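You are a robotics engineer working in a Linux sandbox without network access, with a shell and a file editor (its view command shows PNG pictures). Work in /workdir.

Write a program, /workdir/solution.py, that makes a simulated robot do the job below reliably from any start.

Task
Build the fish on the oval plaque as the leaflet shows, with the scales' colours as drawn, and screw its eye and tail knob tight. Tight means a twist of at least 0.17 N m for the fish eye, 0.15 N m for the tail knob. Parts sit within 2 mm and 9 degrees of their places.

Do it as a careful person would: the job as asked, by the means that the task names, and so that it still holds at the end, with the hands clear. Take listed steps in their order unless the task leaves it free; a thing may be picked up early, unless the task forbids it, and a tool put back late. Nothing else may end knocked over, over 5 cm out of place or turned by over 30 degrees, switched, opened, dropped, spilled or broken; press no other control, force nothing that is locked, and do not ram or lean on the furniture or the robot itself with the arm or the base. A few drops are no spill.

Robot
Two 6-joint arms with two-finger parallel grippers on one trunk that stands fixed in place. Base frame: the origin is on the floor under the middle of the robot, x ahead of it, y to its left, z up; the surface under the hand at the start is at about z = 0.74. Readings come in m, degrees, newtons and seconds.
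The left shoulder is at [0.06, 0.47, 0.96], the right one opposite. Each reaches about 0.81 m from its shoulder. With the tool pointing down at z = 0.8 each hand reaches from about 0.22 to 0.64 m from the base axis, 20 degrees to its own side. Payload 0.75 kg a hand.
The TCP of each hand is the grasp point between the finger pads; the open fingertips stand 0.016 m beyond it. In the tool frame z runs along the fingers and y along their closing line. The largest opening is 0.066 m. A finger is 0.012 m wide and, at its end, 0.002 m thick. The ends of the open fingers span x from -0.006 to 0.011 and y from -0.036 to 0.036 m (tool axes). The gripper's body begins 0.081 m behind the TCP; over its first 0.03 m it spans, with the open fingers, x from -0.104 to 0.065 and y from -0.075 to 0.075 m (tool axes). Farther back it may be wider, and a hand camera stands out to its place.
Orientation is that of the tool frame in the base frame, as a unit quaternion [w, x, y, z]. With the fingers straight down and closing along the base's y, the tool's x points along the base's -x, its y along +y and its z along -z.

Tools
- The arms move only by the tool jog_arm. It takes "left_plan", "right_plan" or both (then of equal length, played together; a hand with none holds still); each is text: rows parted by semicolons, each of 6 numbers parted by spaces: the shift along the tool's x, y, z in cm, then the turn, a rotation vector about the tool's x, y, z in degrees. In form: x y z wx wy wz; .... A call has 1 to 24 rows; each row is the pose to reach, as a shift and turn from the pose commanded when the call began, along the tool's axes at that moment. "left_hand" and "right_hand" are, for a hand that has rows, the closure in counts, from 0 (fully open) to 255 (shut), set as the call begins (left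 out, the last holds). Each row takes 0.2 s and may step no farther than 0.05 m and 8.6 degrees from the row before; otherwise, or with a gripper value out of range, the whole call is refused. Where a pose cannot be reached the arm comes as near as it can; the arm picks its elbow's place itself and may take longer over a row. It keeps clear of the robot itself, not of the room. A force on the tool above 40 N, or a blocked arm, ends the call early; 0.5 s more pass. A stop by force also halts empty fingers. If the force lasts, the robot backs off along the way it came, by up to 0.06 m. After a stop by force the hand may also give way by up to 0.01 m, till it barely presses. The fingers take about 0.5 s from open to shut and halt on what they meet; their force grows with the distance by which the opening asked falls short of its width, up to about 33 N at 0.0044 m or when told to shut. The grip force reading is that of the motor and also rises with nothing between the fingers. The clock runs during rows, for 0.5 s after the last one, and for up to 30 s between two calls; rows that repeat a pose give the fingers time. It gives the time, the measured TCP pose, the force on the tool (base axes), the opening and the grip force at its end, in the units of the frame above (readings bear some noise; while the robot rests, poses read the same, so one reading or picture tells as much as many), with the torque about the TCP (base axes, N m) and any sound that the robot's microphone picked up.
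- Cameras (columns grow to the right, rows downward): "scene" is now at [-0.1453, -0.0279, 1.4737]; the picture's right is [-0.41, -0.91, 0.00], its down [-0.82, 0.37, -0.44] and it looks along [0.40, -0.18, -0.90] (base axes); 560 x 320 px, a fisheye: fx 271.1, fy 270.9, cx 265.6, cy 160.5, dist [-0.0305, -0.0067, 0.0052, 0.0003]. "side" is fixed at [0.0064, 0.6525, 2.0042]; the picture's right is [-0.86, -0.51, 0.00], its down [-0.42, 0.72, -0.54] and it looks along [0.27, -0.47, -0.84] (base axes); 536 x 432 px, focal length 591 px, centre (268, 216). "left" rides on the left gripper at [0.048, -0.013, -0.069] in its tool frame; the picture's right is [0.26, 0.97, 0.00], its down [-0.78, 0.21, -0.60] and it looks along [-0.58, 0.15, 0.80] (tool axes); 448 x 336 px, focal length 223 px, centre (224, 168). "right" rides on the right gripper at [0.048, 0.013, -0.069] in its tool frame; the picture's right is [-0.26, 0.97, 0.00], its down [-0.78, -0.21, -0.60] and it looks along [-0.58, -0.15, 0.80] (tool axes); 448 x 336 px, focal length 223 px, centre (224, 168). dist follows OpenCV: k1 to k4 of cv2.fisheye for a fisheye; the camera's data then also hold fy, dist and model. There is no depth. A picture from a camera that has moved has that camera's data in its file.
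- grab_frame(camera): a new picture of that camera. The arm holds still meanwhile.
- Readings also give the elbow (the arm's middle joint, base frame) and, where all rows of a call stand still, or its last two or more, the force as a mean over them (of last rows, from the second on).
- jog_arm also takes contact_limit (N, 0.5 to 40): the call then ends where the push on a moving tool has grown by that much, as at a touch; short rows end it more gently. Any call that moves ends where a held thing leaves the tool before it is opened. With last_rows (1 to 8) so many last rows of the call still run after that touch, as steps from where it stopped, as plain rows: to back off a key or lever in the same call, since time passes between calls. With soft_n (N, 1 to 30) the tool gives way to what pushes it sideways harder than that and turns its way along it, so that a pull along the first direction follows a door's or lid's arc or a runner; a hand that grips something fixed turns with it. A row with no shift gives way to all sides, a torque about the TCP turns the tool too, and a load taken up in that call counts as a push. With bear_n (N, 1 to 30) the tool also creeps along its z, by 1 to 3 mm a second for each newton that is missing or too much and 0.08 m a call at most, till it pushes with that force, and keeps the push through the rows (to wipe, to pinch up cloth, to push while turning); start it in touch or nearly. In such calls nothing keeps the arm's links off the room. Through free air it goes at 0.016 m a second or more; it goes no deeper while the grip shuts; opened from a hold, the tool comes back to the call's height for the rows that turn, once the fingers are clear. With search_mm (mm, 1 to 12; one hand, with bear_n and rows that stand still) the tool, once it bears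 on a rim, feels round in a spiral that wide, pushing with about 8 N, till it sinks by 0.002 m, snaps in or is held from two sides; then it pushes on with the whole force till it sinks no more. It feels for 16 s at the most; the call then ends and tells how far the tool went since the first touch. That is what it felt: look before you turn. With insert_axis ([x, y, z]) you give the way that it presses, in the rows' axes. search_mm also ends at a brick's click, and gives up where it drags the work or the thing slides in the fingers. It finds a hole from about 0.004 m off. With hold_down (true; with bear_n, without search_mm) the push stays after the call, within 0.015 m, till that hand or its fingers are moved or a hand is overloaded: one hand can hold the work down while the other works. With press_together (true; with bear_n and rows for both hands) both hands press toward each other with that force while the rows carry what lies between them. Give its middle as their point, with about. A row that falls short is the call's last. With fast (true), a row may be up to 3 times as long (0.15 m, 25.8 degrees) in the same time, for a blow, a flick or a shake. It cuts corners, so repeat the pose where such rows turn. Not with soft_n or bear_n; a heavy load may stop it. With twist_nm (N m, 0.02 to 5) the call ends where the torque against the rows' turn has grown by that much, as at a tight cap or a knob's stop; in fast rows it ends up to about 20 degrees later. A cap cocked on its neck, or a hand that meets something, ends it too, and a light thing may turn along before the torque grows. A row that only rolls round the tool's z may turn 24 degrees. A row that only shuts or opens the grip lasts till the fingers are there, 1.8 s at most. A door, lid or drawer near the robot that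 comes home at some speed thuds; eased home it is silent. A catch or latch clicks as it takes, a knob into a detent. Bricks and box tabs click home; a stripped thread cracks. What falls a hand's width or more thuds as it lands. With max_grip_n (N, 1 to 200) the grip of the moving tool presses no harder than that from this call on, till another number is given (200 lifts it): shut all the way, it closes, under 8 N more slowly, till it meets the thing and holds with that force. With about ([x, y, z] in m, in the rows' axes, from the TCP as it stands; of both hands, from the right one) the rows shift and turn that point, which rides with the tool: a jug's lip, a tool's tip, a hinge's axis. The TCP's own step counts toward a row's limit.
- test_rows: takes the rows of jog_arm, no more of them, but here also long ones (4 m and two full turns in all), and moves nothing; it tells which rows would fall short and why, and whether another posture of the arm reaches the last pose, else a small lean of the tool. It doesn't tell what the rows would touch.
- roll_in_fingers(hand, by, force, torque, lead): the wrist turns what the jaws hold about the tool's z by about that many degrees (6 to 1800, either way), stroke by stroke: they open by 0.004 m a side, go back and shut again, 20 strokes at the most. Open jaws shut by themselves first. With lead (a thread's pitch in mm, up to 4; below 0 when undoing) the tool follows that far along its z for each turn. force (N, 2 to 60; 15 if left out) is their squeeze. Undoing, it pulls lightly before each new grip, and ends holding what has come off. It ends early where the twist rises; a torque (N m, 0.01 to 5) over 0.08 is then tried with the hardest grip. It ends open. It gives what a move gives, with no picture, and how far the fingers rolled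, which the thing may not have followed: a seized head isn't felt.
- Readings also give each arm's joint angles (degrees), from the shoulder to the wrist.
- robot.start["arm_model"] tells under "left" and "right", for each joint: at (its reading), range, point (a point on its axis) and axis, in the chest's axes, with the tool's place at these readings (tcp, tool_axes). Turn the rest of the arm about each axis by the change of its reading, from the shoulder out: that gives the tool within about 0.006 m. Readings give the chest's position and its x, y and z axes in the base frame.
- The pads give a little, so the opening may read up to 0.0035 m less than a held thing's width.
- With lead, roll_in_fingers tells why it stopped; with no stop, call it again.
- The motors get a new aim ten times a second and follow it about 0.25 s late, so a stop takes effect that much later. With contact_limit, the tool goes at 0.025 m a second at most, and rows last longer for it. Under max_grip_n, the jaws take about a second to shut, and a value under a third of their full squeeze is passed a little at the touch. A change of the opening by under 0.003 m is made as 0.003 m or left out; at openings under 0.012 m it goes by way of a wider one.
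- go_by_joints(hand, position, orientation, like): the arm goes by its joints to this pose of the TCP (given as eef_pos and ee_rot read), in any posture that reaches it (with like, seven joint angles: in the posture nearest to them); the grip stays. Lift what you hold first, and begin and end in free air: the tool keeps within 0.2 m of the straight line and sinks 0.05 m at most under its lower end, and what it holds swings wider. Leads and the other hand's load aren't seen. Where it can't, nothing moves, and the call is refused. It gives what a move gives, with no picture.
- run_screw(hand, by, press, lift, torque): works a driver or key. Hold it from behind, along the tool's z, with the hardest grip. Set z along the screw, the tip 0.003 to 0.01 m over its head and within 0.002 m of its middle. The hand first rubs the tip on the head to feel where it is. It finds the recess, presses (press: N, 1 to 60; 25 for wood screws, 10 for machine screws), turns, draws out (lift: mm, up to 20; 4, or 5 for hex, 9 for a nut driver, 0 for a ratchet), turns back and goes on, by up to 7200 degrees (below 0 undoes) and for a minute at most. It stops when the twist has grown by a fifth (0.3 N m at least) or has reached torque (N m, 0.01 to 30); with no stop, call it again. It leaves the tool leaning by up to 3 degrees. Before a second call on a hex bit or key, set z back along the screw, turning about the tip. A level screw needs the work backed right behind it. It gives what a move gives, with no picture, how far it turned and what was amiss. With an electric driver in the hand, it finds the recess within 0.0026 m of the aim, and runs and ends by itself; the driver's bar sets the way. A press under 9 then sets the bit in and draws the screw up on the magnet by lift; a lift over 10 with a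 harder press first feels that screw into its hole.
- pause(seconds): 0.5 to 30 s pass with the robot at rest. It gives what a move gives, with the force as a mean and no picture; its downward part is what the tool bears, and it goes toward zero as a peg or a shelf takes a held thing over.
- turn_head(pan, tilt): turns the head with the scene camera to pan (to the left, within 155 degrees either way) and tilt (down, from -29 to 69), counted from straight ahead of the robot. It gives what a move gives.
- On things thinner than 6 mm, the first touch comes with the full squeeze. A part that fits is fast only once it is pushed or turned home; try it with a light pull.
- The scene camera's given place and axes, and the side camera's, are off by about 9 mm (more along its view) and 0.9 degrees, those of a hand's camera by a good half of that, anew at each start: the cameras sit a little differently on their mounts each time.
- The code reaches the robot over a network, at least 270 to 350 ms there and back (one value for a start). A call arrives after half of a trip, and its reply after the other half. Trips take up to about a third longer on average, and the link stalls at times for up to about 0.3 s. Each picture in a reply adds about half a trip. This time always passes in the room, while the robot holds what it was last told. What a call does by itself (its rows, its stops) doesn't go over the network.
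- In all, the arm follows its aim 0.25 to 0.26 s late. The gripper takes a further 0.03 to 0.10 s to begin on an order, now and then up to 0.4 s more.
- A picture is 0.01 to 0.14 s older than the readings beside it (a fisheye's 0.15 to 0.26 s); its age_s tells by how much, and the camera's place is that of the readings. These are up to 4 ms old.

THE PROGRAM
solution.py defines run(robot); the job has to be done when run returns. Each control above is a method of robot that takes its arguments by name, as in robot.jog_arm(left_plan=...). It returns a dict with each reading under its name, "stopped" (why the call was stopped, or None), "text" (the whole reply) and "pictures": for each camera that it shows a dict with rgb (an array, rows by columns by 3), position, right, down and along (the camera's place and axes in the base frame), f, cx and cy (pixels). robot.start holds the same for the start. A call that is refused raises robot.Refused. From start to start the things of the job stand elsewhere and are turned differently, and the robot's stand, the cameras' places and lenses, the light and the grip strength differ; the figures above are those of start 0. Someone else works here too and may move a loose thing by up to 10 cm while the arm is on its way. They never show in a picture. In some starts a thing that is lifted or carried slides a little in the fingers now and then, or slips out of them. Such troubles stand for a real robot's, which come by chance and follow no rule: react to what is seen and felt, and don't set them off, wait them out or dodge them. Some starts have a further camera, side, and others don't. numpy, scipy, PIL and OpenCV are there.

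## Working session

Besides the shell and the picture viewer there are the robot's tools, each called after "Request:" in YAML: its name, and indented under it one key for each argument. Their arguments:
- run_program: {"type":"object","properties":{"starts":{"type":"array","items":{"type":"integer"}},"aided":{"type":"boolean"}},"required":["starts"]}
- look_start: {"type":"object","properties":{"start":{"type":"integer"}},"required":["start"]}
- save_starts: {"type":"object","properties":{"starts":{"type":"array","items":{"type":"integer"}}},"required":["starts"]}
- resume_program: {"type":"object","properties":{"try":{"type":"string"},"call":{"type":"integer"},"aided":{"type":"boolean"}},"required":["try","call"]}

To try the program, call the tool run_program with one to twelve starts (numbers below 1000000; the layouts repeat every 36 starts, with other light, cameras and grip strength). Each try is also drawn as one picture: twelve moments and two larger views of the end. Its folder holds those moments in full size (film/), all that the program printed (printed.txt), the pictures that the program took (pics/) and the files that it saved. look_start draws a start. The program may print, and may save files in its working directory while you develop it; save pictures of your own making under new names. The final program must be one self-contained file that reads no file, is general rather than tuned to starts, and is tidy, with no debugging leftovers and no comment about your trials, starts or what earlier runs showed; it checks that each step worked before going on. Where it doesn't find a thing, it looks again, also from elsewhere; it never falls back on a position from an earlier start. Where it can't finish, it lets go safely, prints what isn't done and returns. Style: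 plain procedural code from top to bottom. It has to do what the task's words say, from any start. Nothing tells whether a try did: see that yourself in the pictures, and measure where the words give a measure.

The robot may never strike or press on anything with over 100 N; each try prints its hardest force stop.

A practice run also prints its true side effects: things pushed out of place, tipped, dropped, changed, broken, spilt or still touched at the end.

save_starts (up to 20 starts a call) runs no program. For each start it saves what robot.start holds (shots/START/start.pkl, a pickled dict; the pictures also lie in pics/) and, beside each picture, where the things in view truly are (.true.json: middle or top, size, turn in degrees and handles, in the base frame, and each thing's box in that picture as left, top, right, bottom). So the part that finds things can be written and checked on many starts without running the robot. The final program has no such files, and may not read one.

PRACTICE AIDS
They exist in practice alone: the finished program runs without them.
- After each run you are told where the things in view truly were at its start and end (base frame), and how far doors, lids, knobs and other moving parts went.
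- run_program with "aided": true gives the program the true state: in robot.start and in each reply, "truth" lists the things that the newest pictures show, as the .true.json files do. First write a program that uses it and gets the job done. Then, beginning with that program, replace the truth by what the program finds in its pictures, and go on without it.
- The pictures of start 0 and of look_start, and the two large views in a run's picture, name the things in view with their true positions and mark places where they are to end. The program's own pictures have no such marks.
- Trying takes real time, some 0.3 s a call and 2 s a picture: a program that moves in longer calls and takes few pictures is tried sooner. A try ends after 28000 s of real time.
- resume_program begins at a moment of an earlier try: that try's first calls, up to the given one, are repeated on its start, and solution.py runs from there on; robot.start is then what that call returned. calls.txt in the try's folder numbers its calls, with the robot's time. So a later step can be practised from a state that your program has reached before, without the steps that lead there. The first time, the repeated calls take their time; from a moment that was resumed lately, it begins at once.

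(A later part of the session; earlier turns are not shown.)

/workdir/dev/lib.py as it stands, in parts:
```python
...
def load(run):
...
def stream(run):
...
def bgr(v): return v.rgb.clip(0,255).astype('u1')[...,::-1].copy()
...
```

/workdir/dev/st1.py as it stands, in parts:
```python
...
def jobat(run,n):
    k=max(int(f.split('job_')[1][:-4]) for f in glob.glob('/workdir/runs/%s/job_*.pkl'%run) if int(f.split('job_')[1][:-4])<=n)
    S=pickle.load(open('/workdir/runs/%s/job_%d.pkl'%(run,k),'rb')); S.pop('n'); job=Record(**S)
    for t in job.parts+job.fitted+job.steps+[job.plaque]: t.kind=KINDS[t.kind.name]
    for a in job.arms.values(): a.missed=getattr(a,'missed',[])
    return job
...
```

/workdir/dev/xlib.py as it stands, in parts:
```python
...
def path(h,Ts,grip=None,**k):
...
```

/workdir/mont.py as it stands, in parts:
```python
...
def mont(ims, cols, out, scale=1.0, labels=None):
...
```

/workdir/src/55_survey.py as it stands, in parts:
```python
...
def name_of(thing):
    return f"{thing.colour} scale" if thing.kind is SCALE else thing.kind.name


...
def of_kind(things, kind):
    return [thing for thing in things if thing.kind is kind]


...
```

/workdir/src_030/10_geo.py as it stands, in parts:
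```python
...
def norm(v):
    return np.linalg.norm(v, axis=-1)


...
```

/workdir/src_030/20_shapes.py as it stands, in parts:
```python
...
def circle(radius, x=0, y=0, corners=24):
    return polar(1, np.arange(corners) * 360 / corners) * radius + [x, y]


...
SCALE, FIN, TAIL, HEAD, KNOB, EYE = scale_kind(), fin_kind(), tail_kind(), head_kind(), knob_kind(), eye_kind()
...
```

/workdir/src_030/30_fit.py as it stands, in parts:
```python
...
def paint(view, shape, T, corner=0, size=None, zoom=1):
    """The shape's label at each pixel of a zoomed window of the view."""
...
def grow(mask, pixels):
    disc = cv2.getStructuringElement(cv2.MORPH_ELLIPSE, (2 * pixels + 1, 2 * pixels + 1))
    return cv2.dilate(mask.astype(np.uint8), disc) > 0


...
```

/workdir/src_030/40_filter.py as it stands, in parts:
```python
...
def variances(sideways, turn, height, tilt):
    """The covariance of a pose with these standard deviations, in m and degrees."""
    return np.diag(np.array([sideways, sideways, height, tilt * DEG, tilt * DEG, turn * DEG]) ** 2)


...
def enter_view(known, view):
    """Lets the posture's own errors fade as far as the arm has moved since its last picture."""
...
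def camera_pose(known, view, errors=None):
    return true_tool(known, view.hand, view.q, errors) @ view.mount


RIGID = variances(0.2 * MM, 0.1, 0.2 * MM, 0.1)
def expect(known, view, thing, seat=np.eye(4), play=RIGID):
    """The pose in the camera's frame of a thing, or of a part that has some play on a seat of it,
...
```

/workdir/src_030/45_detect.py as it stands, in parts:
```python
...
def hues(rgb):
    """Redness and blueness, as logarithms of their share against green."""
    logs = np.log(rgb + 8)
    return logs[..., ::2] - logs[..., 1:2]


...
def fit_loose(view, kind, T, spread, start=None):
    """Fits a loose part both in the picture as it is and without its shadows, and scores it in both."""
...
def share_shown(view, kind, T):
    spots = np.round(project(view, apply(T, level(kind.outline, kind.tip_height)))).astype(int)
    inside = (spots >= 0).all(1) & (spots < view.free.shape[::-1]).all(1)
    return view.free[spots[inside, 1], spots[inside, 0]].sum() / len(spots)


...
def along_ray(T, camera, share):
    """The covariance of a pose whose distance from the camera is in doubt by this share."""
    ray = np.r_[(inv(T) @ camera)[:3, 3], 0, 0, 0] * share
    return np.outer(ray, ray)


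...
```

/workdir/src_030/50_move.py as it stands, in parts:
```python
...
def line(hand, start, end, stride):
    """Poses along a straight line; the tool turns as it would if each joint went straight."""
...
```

Request:
run_program:
  starts: [80,81,82,83,84,85,86,87,88,89,90,91]

```text
start 80: the program ran to its end; ended at 1626 s after 842 calls; force stops 0; side effects: none; picture: runs/031_start80/film.png
truly, at the start (base frame, m): oval plaque middle [0.398, -0.157, 0.764], turned -89.0 degrees; fish tail middle [0.5, -0.421, 0.748], turned 13.0 degrees; fish fin middle [0.48, -0.608, 0.749], turned 106.0 degrees; fish fin middle [0.313, -0.667, 0.749], turned 50.0 degrees; teal fish scale middle [0.347, 0.187, 0.751], turned -91.0 degrees; red fish scale middle [0.379, 0.272, 0.75], turned -104.0 degrees; red fish scale middle [0.27, 0.237, 0.751], turned -96.0 degrees; white fish scale middle [0.58, 0.222, 0.75], turned -2.0 degrees; teal fish scale middle [0.425, 0.187, 0.75], turned -83.0 degrees; white fish scale middle [0.444, 0.36, 0.75], turned 83.0 degrees; teal fish scale middle [0.284, 0.398, 0.75], turned 127.0 degrees; red fish scale middle [0.244, 0.089, 0.751], turned -48.0 degrees; red fish scale middle [0.279, 0.299, 0.75], turned 171.0 degrees; teal fish scale middle [0.476, 0.065, 0.75], turned 153.0 degrees; red fish scale middle [0.641, 0.19, 0.75], turned -101.0 degrees; white fish scale middle [0.405, 0.11, 0.75], turned -22.0 degrees
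truly, at the end (base frame, m): oval plaque middle [0.387, -0.165, 0.764], turned -86.0 degrees; fish tail middle [0.381, -0.069, 0.764], turned -87.0 degrees; fish fin middle [0.459, -0.129, 0.765], turned 44.0 degrees; fish fin middle [0.31, -0.138, 0.765], turned 143.0 degrees; teal fish scale middle [0.384, -0.133, 0.766], turned -86.0 degrees; red fish scale middle [0.409, -0.201, 0.766], turned -87.0 degrees; red fish scale middle [0.43, -0.223, 0.766], turned -87.0 degrees; white fish scale middle [0.39, -0.225, 0.766], turned -86.0 degrees; teal fish scale middle [0.387, -0.179, 0.766], turned -86.0 degrees; white fish scale middle [0.348, -0.181, 0.766], turned -86.0 degrees; teal fish scale middle [0.449, -0.198, 0.766], turned -86.0 degrees; red fish scale middle [0.366, -0.157, 0.766], turned -86.0 degrees; red fish scale middle [0.369, -0.203, 0.766], turned -87.0 degrees; teal fish scale middle [0.329, -0.206, 0.766], turned -86.0 degrees; red fish scale middle [0.35, -0.227, 0.766], turned -87.0 degrees; white fish scale middle [0.428, -0.176, 0.766], turned -86.0 degrees
The fish is built: tail knob at 0.36 N m, eye at 0.21 N m
real 2875 s, cpu 263 s

start 81: the program ran to its end; ended at 1535 s after 769 calls; force stops 0; side effects: none; picture: runs/031_start81/film.png
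truly, at the start (base frame, m): oval plaque middle [0.345, -0.306, 0.764], turned -92.0 degrees; fish tail middle [0.549, -0.597, 0.748], turned 129.0 degrees; fish fin middle [0.606, -0.772, 0.749], turned -98.0 degrees; fish fin middle [0.257, -0.733, 0.749], turned -47.0 degrees; teal fish scale middle [0.325, 0.036, 0.75], turned -174.0 degrees; red fish scale middle [0.38, 0.118, 0.751], turned -91.0 degrees; red fish scale middle [0.414, 0.209, 0.75], turned 89.0 degrees; white fish scale middle [0.555, -0.253, 0.75], turned 142.0 degrees; teal fish scale middle [0.392, -0.064, 0.75], turned -74.0 degrees; white fish scale middle [0.24, 0.079, 0.75], turned -97.0 degrees; teal fish scale middle [0.554, -0.05, 0.75], turned 22.0 degrees; red fish scale middle [0.542, 0.067, 0.75], turned -109.0 degrees; red fish scale middle [0.275, 0.186, 0.75], turned 42.0 degrees; teal fish scale middle [0.401, 0.041, 0.75], turned 112.0 degrees; red fish scale middle [0.312, -0.029, 0.751], turned -77.0 degrees; white fish scale middle [0.612, 0.145, 0.75], turned 109.0 degrees
truly, at the end (base frame, m): oval plaque middle [0.338, -0.31, 0.764], turned -94.0 degrees; fish tail middle [0.344, -0.214, 0.764], turned -94.0 degrees; fish fin middle [0.415, -0.283, 0.765], turned 37.0 degrees; fish fin middle [0.266, -0.274, 0.765], turned 137.0 degrees; teal fish scale middle [0.337, -0.324, 0.766], turned -92.0 degrees; red fish scale middle [0.356, -0.348, 0.766], turned -94.0 degrees; red fish scale middle [0.374, -0.373, 0.766], turned -93.0 degrees; white fish scale middle [0.377, -0.327, 0.766], turned -94.0 degrees; teal fish scale middle [0.34, -0.278, 0.766], turned -94.0 degrees; white fish scale middle [0.298, -0.321, 0.766], turned -93.0 degrees; teal fish scale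 middle [0.276, -0.343, 0.766], turned -94.0 degrees; red fish scale middle [0.295, -0.367, 0.766], turned -94.0 degrees; red fish scale middle [0.316, -0.346, 0.766], turned -94.0 degrees; teal fish scale middle [0.395, -0.351, 0.766], turned -94.0 degrees; red fish scale middle [0.359, -0.302, 0.766], turned -94.0 degrees; white fish scale middle [0.334, -0.37, 0.766], turned -94.0 degrees
The fish is built: tail knob at 0.21 N m, eye at 0.19 N m
real 2799 s, cpu 274 s

start 82: the program ran to its end; ended at 1689 s after 849 calls; force stops 0; side effects: none; picture: runs/031_start82/film.png
truly, at the start (base frame, m): oval plaque middle [0.422, -0.157, 0.764], turned -89.0 degrees; fish tail middle [0.543, -0.45, 0.748], turned -14.0 degrees; fish fin middle [0.561, -0.625, 0.749], turned -18.0 degrees; fish fin middle [0.397, -0.646, 0.749], turned 133.0 degrees; teal fish scale middle [0.513, 0.331, 0.75], turned 72.0 degrees; red fish scale middle [0.441, 0.292, 0.751], turned -81.0 degrees; red fish scale middle [0.43, 0.099, 0.751], turned -92.0 degrees; white fish scale middle [0.58, 0.235, 0.75], turned -160.0 degrees; teal fish scale middle [0.598, 0.052, 0.75], turned 25.0 degrees; white fish scale middle [0.311, 0.18, 0.75], turned -91.0 degrees; teal fish scale middle [0.279, 0.245, 0.75], turned 158.0 degrees; red fish scale middle [0.455, 0.185, 0.75], turned 70.0 degrees; red fish scale middle [0.426, 0.403, 0.75], turned 109.0 degrees; teal fish scale middle [0.526, 0.159, 0.75], turned -95.0 degrees; red fish scale middle [0.36, 0.064, 0.751], turned -121.0 degrees; white fish scale middle [0.501, 0.087, 0.75], turned 68.0 degrees
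truly, at the end (base frame, m): oval plaque middle [0.418, -0.159, 0.764], turned -90.0 degrees; fish tail middle [0.419, -0.063, 0.764], turned -90.0 degrees; fish fin middle [0.493, -0.129, 0.765], turned 40.0 degrees; fish fin middle [0.344, -0.128, 0.765], turned 140.0 degrees; teal fish scale middle [0.478, -0.197, 0.766], turned -90.0 degrees; red fish scale middle [0.398, -0.197, 0.766], turned -91.0 degrees; red fish scale middle [0.399, -0.15, 0.766], turned -90.0 degrees; white fish scale middle [0.418, -0.22, 0.766], turned -91.0 degrees; teal fish scale middle [0.358, -0.196, 0.766], turned -90.0 degrees; white fish scale middle [0.459, -0.174, 0.766], turned -91.0 degrees; teal fish scale middle [0.418, -0.128, 0.766], turned -90.0 degrees; red fish scale middle [0.438, -0.197, 0.766], turned -91.0 degrees; red fish scale middle [0.378, -0.219, 0.766], turned -91.0 degrees; teal fish scale middle [0.418, -0.174, 0.766], turned -91.0 degrees; red fish scale middle [0.438, -0.151, 0.766], turned -90.0 degrees; white fish scale middle [0.378, -0.174, 0.766], turned -90.0 degrees
The fish is built: tail knob at 0.25 N m, eye at 0.26 N m
real 2890 s, cpu 259 s

start 83: the program ran to its end; ended at 4423 s after 1351 calls; force stops 0; side effects: none; picture: runs/031_start83/film.png
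truly, at the start (base frame, m): oval plaque middle [0.38, -0.209, 0.764], turned -96.0 degrees; fish tail middle [0.631, -0.652, 0.748], turned 78.0 degrees; fish fin middle [0.492, -0.657, 0.749], turned -138.0 degrees; fish fin middle [0.385, -0.667, 0.749], turned 97.0 degrees; teal fish scale middle [0.51, 0.101, 0.75], turned 40.0 degrees; red fish scale middle [0.618, 0.3, 0.75], turned 157.0 degrees; red fish scale middle [0.695, 0.133, 0.75], turned 97.0 degrees; white fish scale middle [0.391, 0.025, 0.751], turned -116.0 degrees; teal fish scale middle [0.617, 0.06, 0.75], turned 62.0 degrees; white fish scale middle [0.572, -0.241, 0.75], turned -42.0 degrees; teal fish scale middle [0.31, 0.214, 0.75], turned -46.0 degrees; red fish scale middle [0.282, 0.103, 0.75], turned -58.0 degrees; red fish scale middle [0.432, 0.285, 0.75], turned -74.0 degrees; teal fish scale middle [0.419, 0.094, 0.75], turned 102.0 degrees; red fish scale middle [0.514, 0.196, 0.75], turned 133.0 degrees; white fish scale middle [0.426, 0.177, 0.75], turned 84.0 degrees
truly, at the end (base frame, m): oval plaque middle [0.38, -0.209, 0.764], turned -96.0 degrees; fish tail middle [0.391, -0.114, 0.764], turned -96.0 degrees; fish fin middle [0.458, -0.186, 0.765], turned 34.0 degrees; fish fin middle [0.309, -0.17, 0.765], turned 134.0 degrees; teal fish scale middle [0.447, -0.411, 0.751], turned 91.0 degrees; red fish scale middle [0.414, -0.273, 0.766], turned -96.0 degrees; red fish scale middle [0.695, 0.133, 0.75], turned 97.0 degrees; white fish scale middle [0.384, -0.178, 0.766], turned -96.0 degrees; teal fish scale middle [0.617, 0.06, 0.75], turned 62.0 degrees; white fish scale middle [0.419, -0.227, 0.766], turned -96.0 degrees; teal fish scale middle [0.436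, -0.253, 0.766], turned -96.0 degrees; red fish scale middle [0.362, -0.198, 0.766], turned -96.0 degrees; red fish scale middle [0.357, -0.244, 0.766], turned -96.0 degrees; teal fish scale middle [0.379, -0.224, 0.766], turned -96.0 degrees; red fish scale middle [0.397, -0.248, 0.766], turned -96.0 degrees; white fish scale middle [0.339, -0.219, 0.766], turned -96.0 degrees
Not done: fit the white scale, fit the red scale, fit the head, fit the tail knob, fit the eye
real 6353 s, cpu 1811 s

start 84: the program ran to its end; ended at 1734 s after 900 calls; force stops 0; side effects: none; picture: runs/031_start84/film.png
truly, at the start (base frame, m): oval plaque middle [0.356, -0.102, 0.764], turned -90.0 degrees; fish tail middle [0.465, -0.396, 0.748], turned -81.0 degrees; fish fin middle [0.378, -0.609, 0.749], turned 88.0 degrees; fish fin middle [0.615, -0.581, 0.749], turned 84.0 degrees; teal fish scale middle [0.326, 0.224, 0.75], turned 84.0 degrees; red fish scale middle [0.357, 0.129, 0.75], turned 1.0 degrees; red fish scale middle [0.327, 0.309, 0.751], turned -128.0 degrees; white fish scale middle [0.225, 0.314, 0.75], turned -86.0 degrees; teal fish scale middle [0.621, 0.138, 0.75], turned -168.0 degrees; white fish scale middle [0.425, 0.169, 0.75], turned 164.0 degrees; teal fish scale middle [0.527, 0.208, 0.75], turned -150.0 degrees; red fish scale middle [0.256, 0.143, 0.75], turned -40.0 degrees; red fish scale middle [0.601, 0.245, 0.75], turned 25.0 degrees; teal fish scale middle [0.506, 0.292, 0.75], turned -115.0 degrees; red fish scale middle [0.578, -0.173, 0.75], turned -6.0 degrees; white fish scale middle [0.361, 0.381, 0.75], turned -7.0 degrees
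truly, at the end (base frame, m): oval plaque middle [0.349, -0.108, 0.764], turned -89.0 degrees; fish tail middle [0.348, -0.012, 0.764], turned -90.0 degrees; fish fin middle [0.423, -0.076, 0.765], turned 41.0 degrees; fish fin middle [0.274, -0.078, 0.765], turned 141.0 degrees; teal fish scale middle [0.348, -0.077, 0.766], turned -89.0 degrees; red fish scale middle [0.369, -0.145, 0.766], turned -89.0 degrees; red fish scale middle [0.33, -0.146, 0.766], turned -89.0 degrees; white fish scale middle [0.35, -0.168, 0.766], turned -89.0 degrees; teal fish scale middle [0.289, -0.146, 0.766], turned -89.0 degrees; white fish scale middle [0.389, -0.122, 0.766], turned -89.0 degrees; teal fish scale middle [0.349, -0.123, 0.766], turned -89.0 degrees; red fish scale middle [0.39, -0.168, 0.766], turned -92.0 degrees; red fish scale middle [0.31, -0.169, 0.766], turned -89.0 degrees; teal fish scale middle [0.41, -0.145, 0.766], turned -89.0 degrees; red fish scale middle [0.369, -0.1, 0.766], turned -89.0 degrees; white fish scale middle [0.309, -0.123, 0.766], turned -89.0 degrees
The fish is built: tail knob at 0.30 N m, eye at 0.23 N m
real 3060 s, cpu 291 s

start 85: the program ran to its end; ended at 1691 s after 859 calls; force stops 0; side effects: none; picture: runs/031_start85/film.png
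truly, at the start (base frame, m): oval plaque middle [0.388, -0.27, 0.764], turned -86.0 degrees; fish tail middle [0.465, -0.525, 0.748], turned -90.0 degrees; fish fin middle [0.411, -0.781, 0.749], turned 43.0 degrees; fish fin middle [0.413, -0.671, 0.749], turned 85.0 degrees; teal fish scale middle [0.317, 0.109, 0.75], turned 102.0 degrees; red fish scale middle [0.52, 0.036, 0.75], turned 9.0 degrees; red fish scale middle [0.236, 0.138, 0.751], turned -130.0 degrees; white fish scale middle [0.219, 0.231, 0.75], turned -8.0 degrees; teal fish scale middle [0.483, 0.267, 0.75], turned -167.0 degrees; white fish scale middle [0.346, -0.038, 0.75], turned 48.0 degrees; teal fish scale middle [0.516, 0.101, 0.75], turned -108.0 degrees; red fish scale middle [0.211, 0.053, 0.751], turned -70.0 degrees; red fish scale middle [0.415, 0.175, 0.751], turned -52.0 degrees; teal fish scale middle [0.51, -0.033, 0.75], turned -31.0 degrees; red fish scale middle [0.437, 0.099, 0.75], turned 175.0 degrees; white fish scale middle [0.343, 0.188, 0.75], turned 108.0 degrees
truly, at the end (base frame, m): oval plaque middle [0.382, -0.274, 0.764], turned -85.0 degrees; fish tail middle [0.373, -0.179, 0.764], turned -86.0 degrees; fish fin middle [0.304, -0.25, 0.765], turned 145.0 degrees; fish fin middle [0.453, -0.238, 0.765], turned 45.0 degrees; teal fish scale middle [0.379, -0.243, 0.766], turned -85.0 degrees; red fish scale middle [0.347, -0.338, 0.766], turned -85.0 degrees; red fish scale middle [0.426, -0.331, 0.766], turned -85.0 degrees; white fish scale middle [0.387, -0.335, 0.766], turned -85.0 degrees; teal fish scale middle [0.444, -0.307, 0.766], turned -85.0 degrees; white fish scale middle [0.423, -0.285, 0.766], turned -85.0 degrees; teal fish scale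 middle [0.325, -0.317, 0.766], turned -85.0 degrees; red fish scale middle [0.401, -0.264, 0.766], turned -86.0 degrees; red fish scale middle [0.404, -0.31, 0.766], turned -85.0 degrees; teal fish scale middle [0.383, -0.289, 0.766], turned -85.0 degrees; red fish scale middle [0.361, -0.268, 0.766], turned -85.0 degrees; white fish scale middle [0.343, -0.292, 0.766], turned -85.0 degrees
The fish is built: tail knob at 0.20 N m, eye at 0.23 N m
real 3060 s, cpu 294 s

start 86: the program ran to its end; ended at 1703 s after 871 calls; force stops 0; side effects: none; picture: runs/031_start86/film.png
truly, at the start (base frame, m): oval plaque middle [0.333, -0.124, 0.764], turned -90.0 degrees; fish tail middle [0.455, -0.385, 0.748], turned 93.0 degrees; fish fin middle [0.509, -0.502, 0.749], turned -141.0 degrees; fish fin middle [0.316, -0.48, 0.749], turned -120.0 degrees; teal fish scale middle [0.58, 0.224, 0.75], turned 12.0 degrees; red fish scale middle [0.252, 0.363, 0.75], turned -19.0 degrees; red fish scale middle [0.389, 0.167, 0.75], turned -100.0 degrees; white fish scale middle [0.518, 0.042, 0.75], turned 72.0 degrees; teal fish scale middle [0.557, 0.361, 0.75], turned 153.0 degrees; white fish scale middle [0.322, 0.157, 0.751], turned -109.0 degrees; teal fish scale middle [0.439, 0.364, 0.75], turned 105.0 degrees; red fish scale middle [0.253, 0.196, 0.751], turned -86.0 degrees; red fish scale middle [0.328, 0.373, 0.75], turned -123.0 degrees; teal fish scale middle [0.521, -0.051, 0.75], turned -20.0 degrees; red fish scale middle [0.228, 0.284, 0.75], turned -101.0 degrees; white fish scale middle [0.226, 0.101, 0.75], turned 8.0 degrees
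truly, at the end (base frame, m): oval plaque middle [0.327, -0.129, 0.764], turned -89.0 degrees; fish tail middle [0.326, -0.033, 0.764], turned -89.0 degrees; fish fin middle [0.402, -0.097, 0.765], turned 40.0 degrees; fish fin middle [0.252, -0.099, 0.765], turned 141.0 degrees; teal fish scale middle [0.388, -0.166, 0.766], turned -89.0 degrees; red fish scale middle [0.368, -0.189, 0.766], turned -89.0 degrees; red fish scale middle [0.347, -0.12, 0.766], turned -90.0 degrees; white fish scale middle [0.328, -0.189, 0.766], turned -91.0 degrees; teal fish scale middle [0.267, -0.167, 0.766], turned -89.0 degrees; white fish scale middle [0.287, -0.144, 0.766], turned -89.0 degrees; teal fish scale middle [0.328, -0.143, 0.766], turned -89.0 degrees; red fish scale middle [0.308, -0.167, 0.766], turned -90.0 degrees; red fish scale middle [0.348, -0.166, 0.766], turned -89.0 degrees; teal fish scale middle [0.327, -0.097, 0.766], turned -89.0 degrees; red fish scale middle [0.288, -0.19, 0.766], turned -89.0 degrees; white fish scale middle [0.368, -0.143, 0.766], turned -89.0 degrees
The fish is built: tail knob at 0.37 N m, eye at 0.19 N m
real 2927 s, cpu 278 s

start 87: the program ran to its end; ended at 1854 s after 946 calls; force stops 0; side effects: none; picture: runs/031_start87/film.png
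truly, at the start (base frame, m): oval plaque middle [0.388, -0.159, 0.764], turned -96.0 degrees; fish tail middle [0.486, -0.471, 0.748], turned -105.0 degrees; fish fin middle [0.728, -0.491, 0.749], turned -14.0 degrees; fish fin middle [0.66, -0.406, 0.749], turned 88.0 degrees; teal fish scale middle [0.364, 0.155, 0.75], turned -108.0 degrees; red fish scale middle [0.436, 0.067, 0.75], turned 178.0 degrees; red fish scale middle [0.632, 0.345, 0.75], turned 150.0 degrees; white fish scale middle [0.437, 0.347, 0.75], turned -135.0 degrees; teal fish scale middle [0.591, -0.178, 0.75], turned 97.0 degrees; white fish scale middle [0.345, 0.072, 0.75], turned -106.0 degrees; teal fish scale middle [0.436, 0.14, 0.75], turned 38.0 degrees; red fish scale middle [0.277, 0.125, 0.751], turned -82.0 degrees; red fish scale middle [0.503, 0.072, 0.75], turned -87.0 degrees; teal fish scale middle [0.57, 0.017, 0.75], turned 82.0 degrees; red fish scale middle [0.664, 0.221, 0.75], turned -77.0 degrees; white fish scale middle [0.52, 0.185, 0.75], turned 65.0 degrees
truly, at the end (base frame, m): oval plaque middle [0.384, -0.162, 0.764], turned -96.0 degrees; fish tail middle [0.394, -0.066, 0.764], turned -96.0 degrees; fish fin middle [0.313, -0.123, 0.765], turned 134.0 degrees; fish fin middle [0.462, -0.139, 0.765], turned 34.0 degrees; teal fish scale middle [0.439, -0.206, 0.766], turned -96.0 degrees; red fish scale middle [0.365, -0.151, 0.766], turned -95.0 degrees; red fish scale middle [0.417, -0.226, 0.766], turned -93.0 degrees; white fish scale middle [0.377, -0.222, 0.766], turned -95.0 degrees; teal fish scale middle [0.387, -0.13, 0.766], turned -97.0 degrees; white fish scale middle [0.422, -0.18, 0.766], turned -96.0 degrees; teal fish scale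 middle [0.382, -0.176, 0.766], turned -96.0 degrees; red fish scale middle [0.405, -0.155, 0.766], turned -96.0 degrees; red fish scale middle [0.36, -0.197, 0.766], turned -96.0 degrees; teal fish scale middle [0.32, -0.193, 0.766], turned -96.0 degrees; red fish scale middle [0.338, -0.218, 0.766], turned -98.0 degrees; white fish scale middle [0.342, -0.172, 0.766], turned -97.0 degrees
The fish is built: tail knob at 0.23 N m, eye at 0.28 N m
real 3351 s, cpu 336 s

start 88: the program ran to its end; ended at 1391 s after 703 calls; force stops 0; side effects: none; picture: runs/031_start88/film.png
truly, at the start (base frame, m): oval plaque middle [0.375, -0.298, 0.764], turned -90.0 degrees; fish tail middle [0.404, -0.562, 0.748], turned -2.0 degrees; fish fin middle [0.556, -0.736, 0.749], turned -54.0 degrees; fish fin middle [0.55, -0.584, 0.749], turned -3.0 degrees; teal fish scale middle [0.375, 0.068, 0.75], turned 83.0 degrees; red fish scale middle [0.53, 0.042, 0.75], turned 164.0 degrees; red fish scale middle [0.361, 0.233, 0.75], turned 18.0 degrees; white fish scale middle [0.555, -0.336, 0.75], turned 165.0 degrees; teal fish scale middle [0.453, 0.058, 0.75], turned -116.0 degrees; white fish scale middle [0.376, 0.16, 0.75], turned 59.0 degrees; teal fish scale middle [0.473, 0.156, 0.75], turned 159.0 degrees; red fish scale middle [0.411, -0.008, 0.75], turned 2.0 degrees; red fish scale middle [0.274, 0.117, 0.75], turned 148.0 degrees; teal fish scale middle [0.543, -0.034, 0.75], turned 101.0 degrees; red fish scale middle [0.239, -0.087, 0.75], turned -12.0 degrees; white fish scale middle [0.554, -0.15, 0.75], turned -121.0 degrees
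truly, at the end (base frame, m): oval plaque middle [0.37, -0.3, 0.764], turned -89.0 degrees; fish tail middle [0.369, -0.204, 0.764], turned -89.0 degrees; fish fin middle [0.445, -0.268, 0.765], turned 41.0 degrees; fish fin middle [0.295, -0.27, 0.765], turned 141.0 degrees; teal fish scale middle [0.37, -0.269, 0.766], turned -89.0 degrees; red fish scale middle [0.331, -0.361, 0.766], turned -89.0 degrees; red fish scale middle [0.411, -0.36, 0.766], turned -89.0 degrees; white fish scale middle [0.33, -0.315, 0.766], turned -89.0 degrees; teal fish scale middle [0.431, -0.337, 0.766], turned -89.0 degrees; white fish scale middle [0.371, -0.36, 0.766], turned -89.0 degrees; teal fish scale middle [0.311, -0.338, 0.766], turned -88.0 degrees; red fish scale middle [0.35, -0.292, 0.766], turned -89.0 degrees; red fish scale middle [0.351, -0.338, 0.766], turned -89.0 degrees; teal fish scale middle [0.37, -0.315, 0.766], turned -89.0 degrees; red fish scale middle [0.391, -0.337, 0.766], turned -89.0 degrees; white fish scale middle [0.41, -0.314, 0.766], turned -89.0 degrees
The fish is built: tail knob at 0.21 N m, eye at 0.26 N m
real 2658 s, cpu 246 s

start 89: the program ran to its end; ended at 1646 s after 844 calls; force stops 0; side effects: none; picture: runs/031_start89/film.png
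truly, at the start (base frame, m): oval plaque middle [0.418, -0.235, 0.764], turned -90.0 degrees; fish tail middle [0.525, -0.5, 0.748], turned -73.0 degrees; fish fin middle [0.327, -0.641, 0.749], turned 70.0 degrees; fish fin middle [0.46, -0.643, 0.749], turned 141.0 degrees; teal fish scale middle [0.293, 0.258, 0.75], turned -153.0 degrees; red fish scale middle [0.365, 0.123, 0.751], turned -89.0 degrees; red fish scale middle [0.407, 0.213, 0.75], turned -159.0 degrees; white fish scale middle [0.386, 0.312, 0.75], turned 36.0 degrees; teal fish scale middle [0.586, -0.127, 0.75], turned 169.0 degrees; white fish scale middle [0.37, -0.014, 0.75], turned 29.0 degrees; teal fish scale middle [0.462, 0.11, 0.75], turned 93.0 degrees; red fish scale middle [0.609, 0.148, 0.75], turned -66.0 degrees; red fish scale middle [0.579, 0.232, 0.75], turned 114.0 degrees; teal fish scale middle [0.588, -0.046, 0.75], turned -30.0 degrees; red fish scale middle [0.484, 0.217, 0.75], turned 65.0 degrees; white fish scale middle [0.479, 0.037, 0.751], turned -48.0 degrees
truly, at the end (base frame, m): oval plaque middle [0.411, -0.24, 0.764], turned -88.0 degrees; fish tail middle [0.407, -0.144, 0.764], turned -88.0 degrees; fish fin middle [0.485, -0.205, 0.765], turned 43.0 degrees; fish fin middle [0.335, -0.211, 0.765], turned 142.0 degrees; teal fish scale middle [0.473, -0.274, 0.766], turned -87.0 degrees; red fish scale middle [0.391, -0.231, 0.766], turned -88.0 degrees; red fish scale middle [0.433, -0.276, 0.766], turned -88.0 degrees; white fish scale middle [0.372, -0.255, 0.766], turned -88.0 degrees; teal fish scale middle [0.41, -0.208, 0.766], turned -88.0 degrees; white fish scale middle [0.452, -0.252, 0.766], turned -88.0 degrees; teal fish scale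 middle [0.412, -0.254, 0.766], turned -88.0 degrees; red fish scale middle [0.374, -0.301, 0.766], turned -88.0 degrees; red fish scale middle [0.454, -0.298, 0.766], turned -88.0 degrees; teal fish scale middle [0.353, -0.279, 0.766], turned -88.0 degrees; red fish scale middle [0.393, -0.277, 0.766], turned -88.0 degrees; white fish scale middle [0.414, -0.3, 0.766], turned -88.0 degrees
The fish is built: tail knob at 0.23 N m, eye at 0.38 N m
real 3094 s, cpu 285 s

start 90: the program ran to its end; ended at 1416 s after 715 calls; force stops 0; side effects: none; picture: runs/031_start90/film.png
truly, at the start (base frame, m): oval plaque middle [0.362, -0.295, 0.764], turned -89.0 degrees; fish tail middle [0.451, -0.564, 0.748], turned -102.0 degrees; fish fin middle [0.678, -0.657, 0.749], turned -59.0 degrees; fish fin middle [0.391, -0.828, 0.749], turned -70.0 degrees; teal fish scale middle [0.337, 0.098, 0.75], turned 89.0 degrees; red fish scale middle [0.394, 0.223, 0.75], turned 69.0 degrees; red fish scale middle [0.301, 0.192, 0.75], turned 2.0 degrees; white fish scale middle [0.432, -0.074, 0.751], turned -86.0 degrees; teal fish scale middle [0.527, 0.018, 0.75], turned -86.0 degrees; white fish scale middle [0.318, 0.008, 0.751], turned -110.0 degrees; teal fish scale middle [0.456, 0.079, 0.75], turned 87.0 degrees; red fish scale middle [0.231, -0.048, 0.751], turned -59.0 degrees; red fish scale middle [0.549, 0.144, 0.75], turned 22.0 degrees; teal fish scale middle [0.499, -0.053, 0.75], turned -167.0 degrees; red fish scale middle [0.328, -0.063, 0.75], turned 18.0 degrees; white fish scale middle [0.425, -0.006, 0.75], turned 92.0 degrees
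truly, at the end (base frame, m): oval plaque middle [0.356, -0.299, 0.764], turned -90.0 degrees; fish tail middle [0.355, -0.203, 0.764], turned -90.0 degrees; fish fin middle [0.281, -0.268, 0.765], turned 140.0 degrees; fish fin middle [0.43, -0.267, 0.765], turned 41.0 degrees; teal fish scale middle [0.356, -0.313, 0.766], turned -90.0 degrees; red fish scale middle [0.396, -0.359, 0.766], turned -90.0 degrees; red fish scale middle [0.336, -0.336, 0.766], turned -90.0 degrees; white fish scale middle [0.396, -0.313, 0.766], turned -90.0 degrees; teal fish scale middle [0.297, -0.336, 0.766], turned -89.0 degrees; white fish scale middle [0.316, -0.313, 0.766], turned -90.0 degrees; teal fish scale middle [0.416, -0.336, 0.766], turned -89.0 degrees; red fish scale middle [0.336, -0.29, 0.766], turned -89.0 degrees; red fish scale middle [0.317, -0.359, 0.766], turned -90.0 degrees; teal fish scale middle [0.356, -0.267, 0.766], turned -89.0 degrees; red fish scale middle [0.376, -0.29, 0.766], turned -90.0 degrees; white fish scale middle [0.356, -0.359, 0.766], turned -89.0 degrees
The fish is built: tail knob at 0.24 N m, eye at 0.29 N m
real 2628 s, cpu 252 s

start 91: the program ran to its end; ended at 1477 s after 771 calls; force stops 0; side effects: none; picture: runs/031_start91/film.png
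truly, at the start (base frame, m): oval plaque middle [0.366, -0.332, 0.764], turned -89.0 degrees; fish tail middle [0.452, -0.649, 0.748], turned -102.0 degrees; fish fin middle [0.591, -0.677, 0.749], turned 107.0 degrees; fish fin middle [0.519, -0.8, 0.749], turned 152.0 degrees; teal fish scale middle [0.487, 0.114, 0.75], turned 155.0 degrees; red fish scale middle [0.397, 0.044, 0.75], turned -178.0 degrees; red fish scale middle [0.228, 0.025, 0.751], turned -136.0 degrees; white fish scale middle [0.392, -0.086, 0.751], turned -71.0 degrees; teal fish scale middle [0.461, -0.061, 0.75], turned 108.0 degrees; white fish scale middle [0.528, 0.027, 0.75], turned 152.0 degrees; teal fish scale middle [0.25, -0.082, 0.75], turned 140.0 degrees; red fish scale middle [0.57, -0.045, 0.75], turned -27.0 degrees; red fish scale middle [0.387, 0.123, 0.75], turned -172.0 degrees; teal fish scale middle [0.577, -0.161, 0.75], turned 26.0 degrees; red fish scale middle [0.327, -0.045, 0.75], turned -101.0 degrees; white fish scale middle [0.222, 0.156, 0.75], turned -44.0 degrees
truly, at the end (base frame, m): oval plaque middle [0.358, -0.336, 0.764], turned -89.0 degrees; fish tail middle [0.356, -0.24, 0.764], turned -89.0 degrees; fish fin middle [0.433, -0.303, 0.765], turned 41.0 degrees; fish fin middle [0.283, -0.306, 0.765], turned 141.0 degrees; teal fish scale middle [0.299, -0.374, 0.766], turned -89.0 degrees; red fish scale middle [0.338, -0.327, 0.766], turned -89.0 degrees; red fish scale middle [0.379, -0.372, 0.766], turned -89.0 degrees; white fish scale middle [0.399, -0.349, 0.766], turned -89.0 degrees; teal fish scale middle [0.358, -0.304, 0.766], turned -89.0 degrees; white fish scale middle [0.359, -0.396, 0.766], turned -89.0 degrees; teal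 fish scale middle [0.358, -0.35, 0.766], turned -89.0 degrees; red fish scale middle [0.319, -0.396, 0.766], turned -88.0 degrees; red fish scale middle [0.339, -0.373, 0.766], turned -89.0 degrees; teal fish scale middle [0.419, -0.372, 0.766], turned -89.0 degrees; red fish scale middle [0.378, -0.326, 0.766], turned -89.0 degrees; white fish scale middle [0.318, -0.35, 0.766], turned -90.0 degrees
The fish is built: tail knob at 0.24 N m, eye at 0.23 N m
real 2795 s, cpu 269 s
```

```bash
cd /workdir; grep -v " fit \|sighted\| aim \| dab \|grip\| ON " runs/031_start83/dbg.txt | cut -c1-170 | head -40; grep -n "def colour_of" -A32 src/45_detect.py; grep -n "def table_hue" -A14 src/45_detect.py
```

```text
44 FOUND 19 ['teal scale', 'white scale', 'teal scale', 'white scale', 'teal scale', 'teal scale', 'white scale']
44 ===== fin [ 0.51 -0.65] right 0.0 pitch 0 False t 55.7
62 wiggled [ 0.46 -0.5   4.56 -0.08 -0.46 -0.16] [-7.5, -6.0, 11.4]
62 stuck
68 wiggled [-0.69  0.23  0.99 -0.21 -0.12 -0.14] [-6.0, -4.5, 4.7]
74 RESULT fin [-0.78  0.59  1.03] tilt 1.5 yaw -0.1 None
74 ===== fin [ 0.39 -0.69] right 0.0 pitch 0 False t 146.1
91 wiggled [-0.48 -0.44 -0.03 -0.09 -0.11 -0.01] [-1.0, 0.0, 4.9]
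97 RESULT fin [-0.53  0.01  0.91] tilt 0.9 yaw 0.1 None
97 ===== tail [ 0.64 -0.63] right 2.8 pitch 12 False t 190.2
117 slid on [ 0.92 -0.09 13.18  0.06 -0.2  -0.09] [0.7, 1.4, 1.6]
125 RESULT tail [ 0.31 -0.28  0.73] tilt 0.7 yaw -0.1 None
125 ===== teal scale [0.4  0.03] right 1.9 pitch 8 False t 256.9
147 RESULT teal scale [ 0.52 -0.34 -0.55] tilt 1.1 yaw -0.4 None
147 ===== red scale [0.31 0.03] right 0.0 pitch 0 False t 294.8
164 wiggled [-2.31 -0.11 -0.22  0.4   0.53  0.49] [-1.4, 1.2, 2.0]
170 RESULT red scale [-0.68  0.18  0.24] tilt 1.9 yaw 0.6 None
170 ===== red scale [0.28 0.11] right 3.2 pitch 16 False t 337.6
194 RESULT red scale [-0.77  0.52 -1.01] tilt 1.1 yaw -0.2 None
194 ===== white scale [ 0.58 -0.24] right 0.2 pitch 0 False t 378.2
224 RESULT white scale [1.41 0.53 1.83] tilt 1.6 yaw 0.6 None
224 ===== teal scale [0.43 0.09] left 4.7 pitch 0 [0.33 0.02] t 425.4
239 SLID [-0.87 -1.07  3.57 -0.56 -1.07 -8.46]
240 set down [-3.15  0.49  5.73 -0.14  0.5   0.01] [-0.5, 1.4, 12.4]
244 ===== teal scale [0.33 0.02] right 0.0 pitch 0 False t 464.9
270 RESULT teal scale [-0.48 -0.18 -1.52] tilt 0.7 yaw 0.3 None
270 ===== white scale [0.43 0.17] left 4.8 pitch 0 [0.33 0.02] t 514.9
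283 SLID [-0.13  0.79  3.19  6.38  3.62 -0.65]
284 set down [-2.07 -0.45  6.3  -0.26  0.41 -0.25] [-6.5, 12.0, 11.8]
288 SEARCH white scale
299 INSPECT! [0.21 0.19] 0.00 0
306 INSPECT! [ 0.41 -0.09] 0.00 0
310 INSPECT! [ 0.45 -0.17] 0.36 ('scale', 162, array([ 0.45, -0.19,  0.77]))
320 INSPECT! [ 0.2  -0.02] 0.00 0
327 INSPECT! [0.21 0.19] 0.00 0
335 INSPECT! [0.44 0.49] 0.00 0
344 INSPECT! [0.21 0.3 ] 0.00 0
349 INSPECT! [0.34 0.48] 0.00 0
357 INSPECT! [ 0.47 -0.16] 0.64 ('scale', 75, array([ 0.48, -0.16,  0.79]))
357 ===== white scale [ 0.48 -0.16] right 3.2 pitch 58 False t 843.2
167:def colour_of(view, kind, T, wood):
168-    """The name of the colour that a fitted part shows. Glare may whiten a scale's plate or its knob."""
169-    labels = paint(view, kind.shape, T) * view.free
170-    patches = [labels == 3, labels == 7] if kind is SCALE else [labels > 1]
171-    names = [hue_name(view, pixels, wood) for pixels in patches if pixels.sum() > 3]
172-    return next((name for name in names if name in ("red", "teal")), names[0] if names else None)
173-
174-
175-def share_shown(view, kind, T):
176-    spots = np.round(project(view, apply(T, level(kind.outline, kind.tip_height)))).astype(int)
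177-    inside = (spots >= 0).all(1) & (spots < view.free.shape[::-1]).all(1)
178-    return view.free[spots[inside, 1], spots[inside, 0]].sum() / len(spots)
179-
180-
181-def trust(view, kind, T):
182-    """How much a fit's score counts: less if much of the part is masked."""
183-    pixels = paint(view, kind.shape, T) > 0
184-    return min(1, (pixels & view.free).sum() / (pixels.sum() + 1) / (0.9 if kind in (SCALE, *NUTS) else 0.5))
185-
186-
187-def stands_out(view, kind, T):
188-    """Whether the picture shows an edge along most of a fitted part's outline."""
189-    pixels = paint(view, kind.shape, T) > 0
190-    outline = grow(pixels, 1) & ~pixels & view.free
191-    contrast = norm(cv2.morphologyEx(blur(unshaded(view).rgb, 1), cv2.MORPH_GRADIENT, np.ones((5, 5))))
192-    return (contrast[outline] > 6).sum() > 0.62 * outline.sum()
193-
194-
195-def along_ray(T, camera, share):
196-    """The covariance of a pose whose distance from the camera is in doubt by this share."""
197-    ray = np.r_[(inv(T) @ camera)[:3, 3], 0, 0, 0] * share
198-    return np.outer(ray, ray)
199-
79:def table_hue(tops):
80-    """The hue that most of the work area has in these views from above."""
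81-    middle = (GRID[..., 0] > 0.2) & (GRID[..., 0] < 0.6) & (GRID[..., 1] > -0.75) & (GRID[..., 1] < 0.2)
82-    samples = np.concatenate([hues(rgb[shown & middle][::7]) for rgb, shown in tops])
83-    counts, reds, blues = np.histogram2d(*samples.T, bins=100, range=[[-0.5, 0.5]] * 2)
84-    i, j = np.unravel_index(blur(counts, 2).argmax(), counts.shape)
85-    return np.array([reds[i], blues[j]], np.float32) + 0.005
86-
87-
88-def sort_cells(view, camera, wood):
89-    """What each cell of the table's grid looks like in this view; wood is the table's hue."""
90-    rgb, shown = from_above(view, camera)
91-    hue, light = hues(rgb) - wood, rgb.max(2)
92-    bare = shown & (norm(hue) < 0.07) & (light > 50)
93-    if bare.sum() < 100:
```

```bash
cd /workdir && sed -n 145,166p src/45_detect.py; grep -n "^def hues" -A6 src/45_detect.py; cat > dev/t83.py <<'E'
__name__='x'
exec(open('/workdir/dev/st1.py').read())
run='031_start83'; L,V=stream(run); job=jobat(run,44)
for p in job.parts: print(name_of(p),(p.T[:2,3]*1e3).round(),p.sightings,end='; ')
print({h:a.wood for h,a in job.arms.items()})
ks=[k for k in sorted(V) if k<44]; print(ks)
ks=[k for k in ks if V[k].hand=='left'][:3]+[ks[0]]+[k for k in sorted(V) if 125<k<147][:2]
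mont([bgr(V[k]) for k in ks],3,'/workdir/v/a.png',1,[str(k)+V[k].hand for k in ks])
E
python3 dev/t83.py
```

```text
def fit_loose(view, kind, T, spread, start=None):
    """Fits a loose part both in the picture as it is and without its shadows, and scores it in both."""
    if kind in NUTS:
        view = altered(view, rgb=cv2.medianBlur(view.rgb.astype(np.uint8), 2 * int(0.45 / norm(T[:3, 3])) + 1).astype(np.float32))
    hued, levels = unshaded(view), levels_for(view, kind, T, start is None)
    plain, shadeless = (fit_shape(picture, kind.shape, T, spread, levels, start) for picture in (view, hued))
    fits = [plain, shadeless, shadeless and fit_shape(view, kind.shape, T, spread, levels[-1:], shadeless.T)]
    for fit in filter(None, fits):
        fit.score = np.mean([match(picture, kind.shape, fit.T, view.free) for picture in (view, hued)])
    return max(filter(None, fits), key=lambda fit: fit.score - 0.001 * fit.strain, default=None)


def hue_name(view, pixels, wood):
    core = ~grow(~pixels, 1)
    red, blue = np.median(hues(view.rgb[core if core.sum() > 12 else pixels]) - wood, axis=0)
    if red < -0.12:
        return "teal"
    if blue < -0.33 and red < -0.7 * blue:
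        return "brass"
    return "red" if red + 0.5 * min(blue, 0) > 0.125 else "white"


34:def hues(rgb):
35-    """Redness and blueness, as logarithms of their share against green."""
36-    logs = np.log(rgb + 8)
37-    return logs[..., ::2] - logs[..., 1:2]
38-
39-
40-def altered(record, **changes):
white scale [ 574. -243.] 5; teal scale [512.  96.] 5; red scale [524. 192.] 5; teal scale [398.  28.] 4; teal scale [426.  87.] 4; red scale [437. 292.] 4; red scale [632. 299.] 4; red scale [282. 107.] 3; teal scale [623.  53.] 3; white scale [431. 171.] 3; red scale [311.  25.] 2; teal scale [310. 218.] 2; red scale [706. 126.] 2; fin [ 505. -655.] 5; fin [ 389. -687.] 3; tail [ 640. -635.] 6; head [ 340. -472.] 3; tail knob [ 258. -584.] 1; eye [ 442. -578.] 4; {'left': array([ 0.16, -0.09], dtype=float32), 'right': array([-0.05,  0.04], dtype=float32)}
[4, 6, 8, 10, 12, 14, 17, 19, 21, 23, 25, 27, 29, 31, 33, 36, 38, 40, 42]
```

View /workdir/v/a.png

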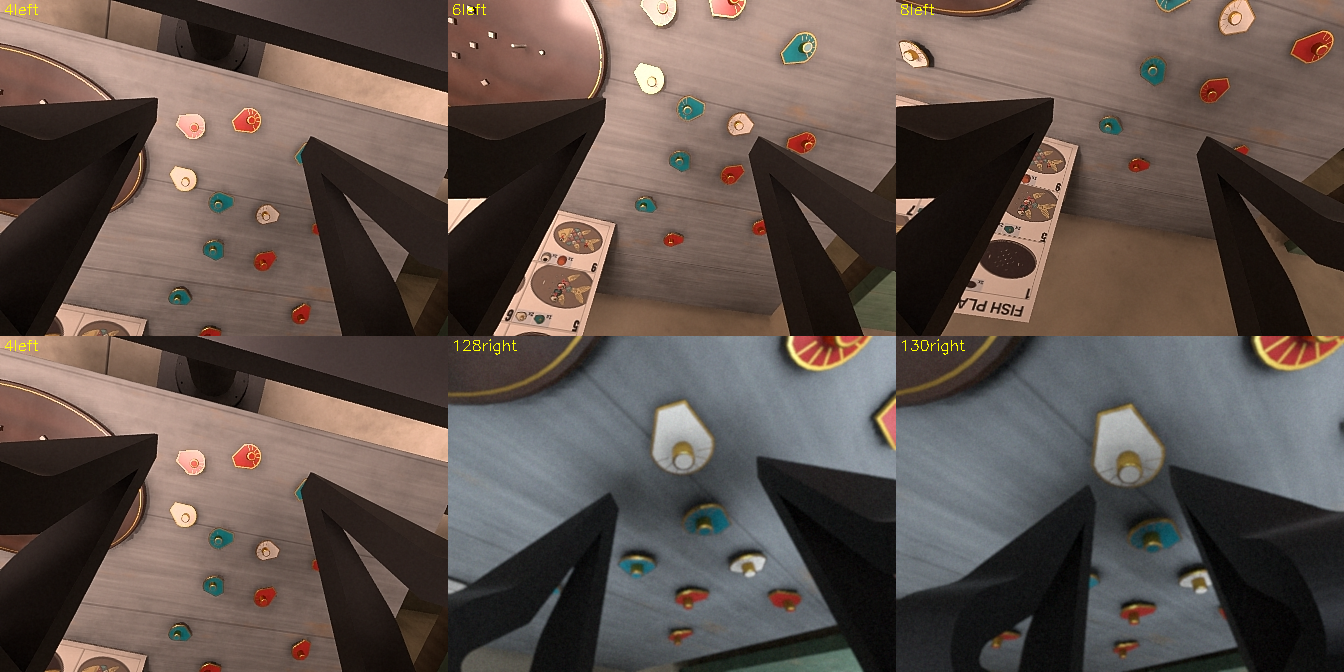

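```bash
cd /workdir && cat > dev/col.py <<'E'
import sys; A=sys.argv[1:]; __name__='x'
exec(open('/workdir/dev/st1.py').read())
def dbg(*a): pass
out=[]
for run in sorted(glob.glob('/workdir/runs/0[23][801]_start*'))[int(A[0])::2]:
    run=os.path.basename(run)
    if run[:3] not in ('028','030','031'): continue
    L,V=stream(run); ns=sorted(int(f.split('job_')[1][:-4]) for f in glob.glob('/workdir/runs/%s/job_*.pkl'%run))
    for k in sorted(V):
        if k>ns[0] and (k%3 or k>500 or run=='031_start83' and k>280): continue
        job=jobat(run,max(k,ns[0])); v=V[k]; enter_view(job.known,v)
        for p in of_kind(job.parts,SCALE):
            if p.fallen: continue
            e=expect(job.known,v,p,play=RIGID+along_ray(p.T,camera_pose(job.known,v),.007))
            if e.T[2,3]<.03 or norm(e.T[:3,3])>(.5 if k<=ns[0] else .17) or share_shown(v,SCALE,e.T)<1: continue
            fit=fit_loose(v,SCALE,e.T,e.spread+variances(.002,2,0,0))
            if not fit or fit.score<.55 or fit.strain>30: continue
            labels=paint(v,SCALE.shape,fit.T)*v.free; P=[]
            for px in (labels==3,labels==7):
                core=~grow(~px,1); s=v.rgb[core if core.sum()>12 else px]
                P.append(np.r_[np.median(s,0),np.median(hues(s)-job.arms[v.hand].wood,0),px.sum()] if px.sum()>3 else np.full(6,np.nan))
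            c=p.colour
            if run=='031_start83' and norm(p.T[:2,3]-[.398,.028])<.02 and c=='teal': c='white'
            out.append((run,k,int(p.slots[0]),c,norm(e.T[:3,3]),job.arms[v.hand].wood,np.array(P),k<=ns[0]))
    del L,V
pickle.dump(out,open('/workdir/cache/col%s.p'%A[0],'wb'))
E
(timeout 560 python3 dev/col.py 0 & timeout 560 python3 dev/col.py 1; wait) 2>&1 | tail; ls -la cache/col*
```

```text
-rw-r--r-- 1 agent agent 225575 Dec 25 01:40 cache/col0.p
-rw-r--r-- 1 agent agent 220290 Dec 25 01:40 cache/col1.p
```

```bash
cd /workdir && cat > dev/col2.py <<'E'
import pickle,numpy as np,cv2
D=sum([pickle.load(open('/workdir/cache/col%d.p'%i,'rb')) for i in (0,1)],[]); print(len(D))
ims=[]
for j in (0,1):
    im=np.full((520,660,3),40,'u1')
    for x in (-.12,0,.125): cv2.line(im,(int(330+x*600),0),(int(330+x*600),519),(90,90,90))
    for g in (200,230,250): cv2.line(im,(0,515-2*g),(659,515-2*g),(90,90,90))
    for run,k,s,c,d,w,P,sv in D:
        if np.isnan(P[j,0]): continue
        r,b=P[j,3:5]; x=r if r<0 else max(0,r+.5*min(b,0))
        cv2.circle(im,(int(330+np.clip(x,-.54,.54)*600),int(515-2*P[j,:3].min())),2 if sv else 3,{'red':(60,60,255),'teal':(220,200,0),'white':(255,255,255)}[c],-1 if sv else 1)
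    ims.append(im)
cv2.imwrite('/workdir/v/a.png',np.hstack(ims))
W=np.array([d[5] for d in D]); print(W.min(0),W.max(0))
E
python3 dev/col2.py
```

```text
2283
[-0.105 -0.085] [0.16499999 0.045     ]
```

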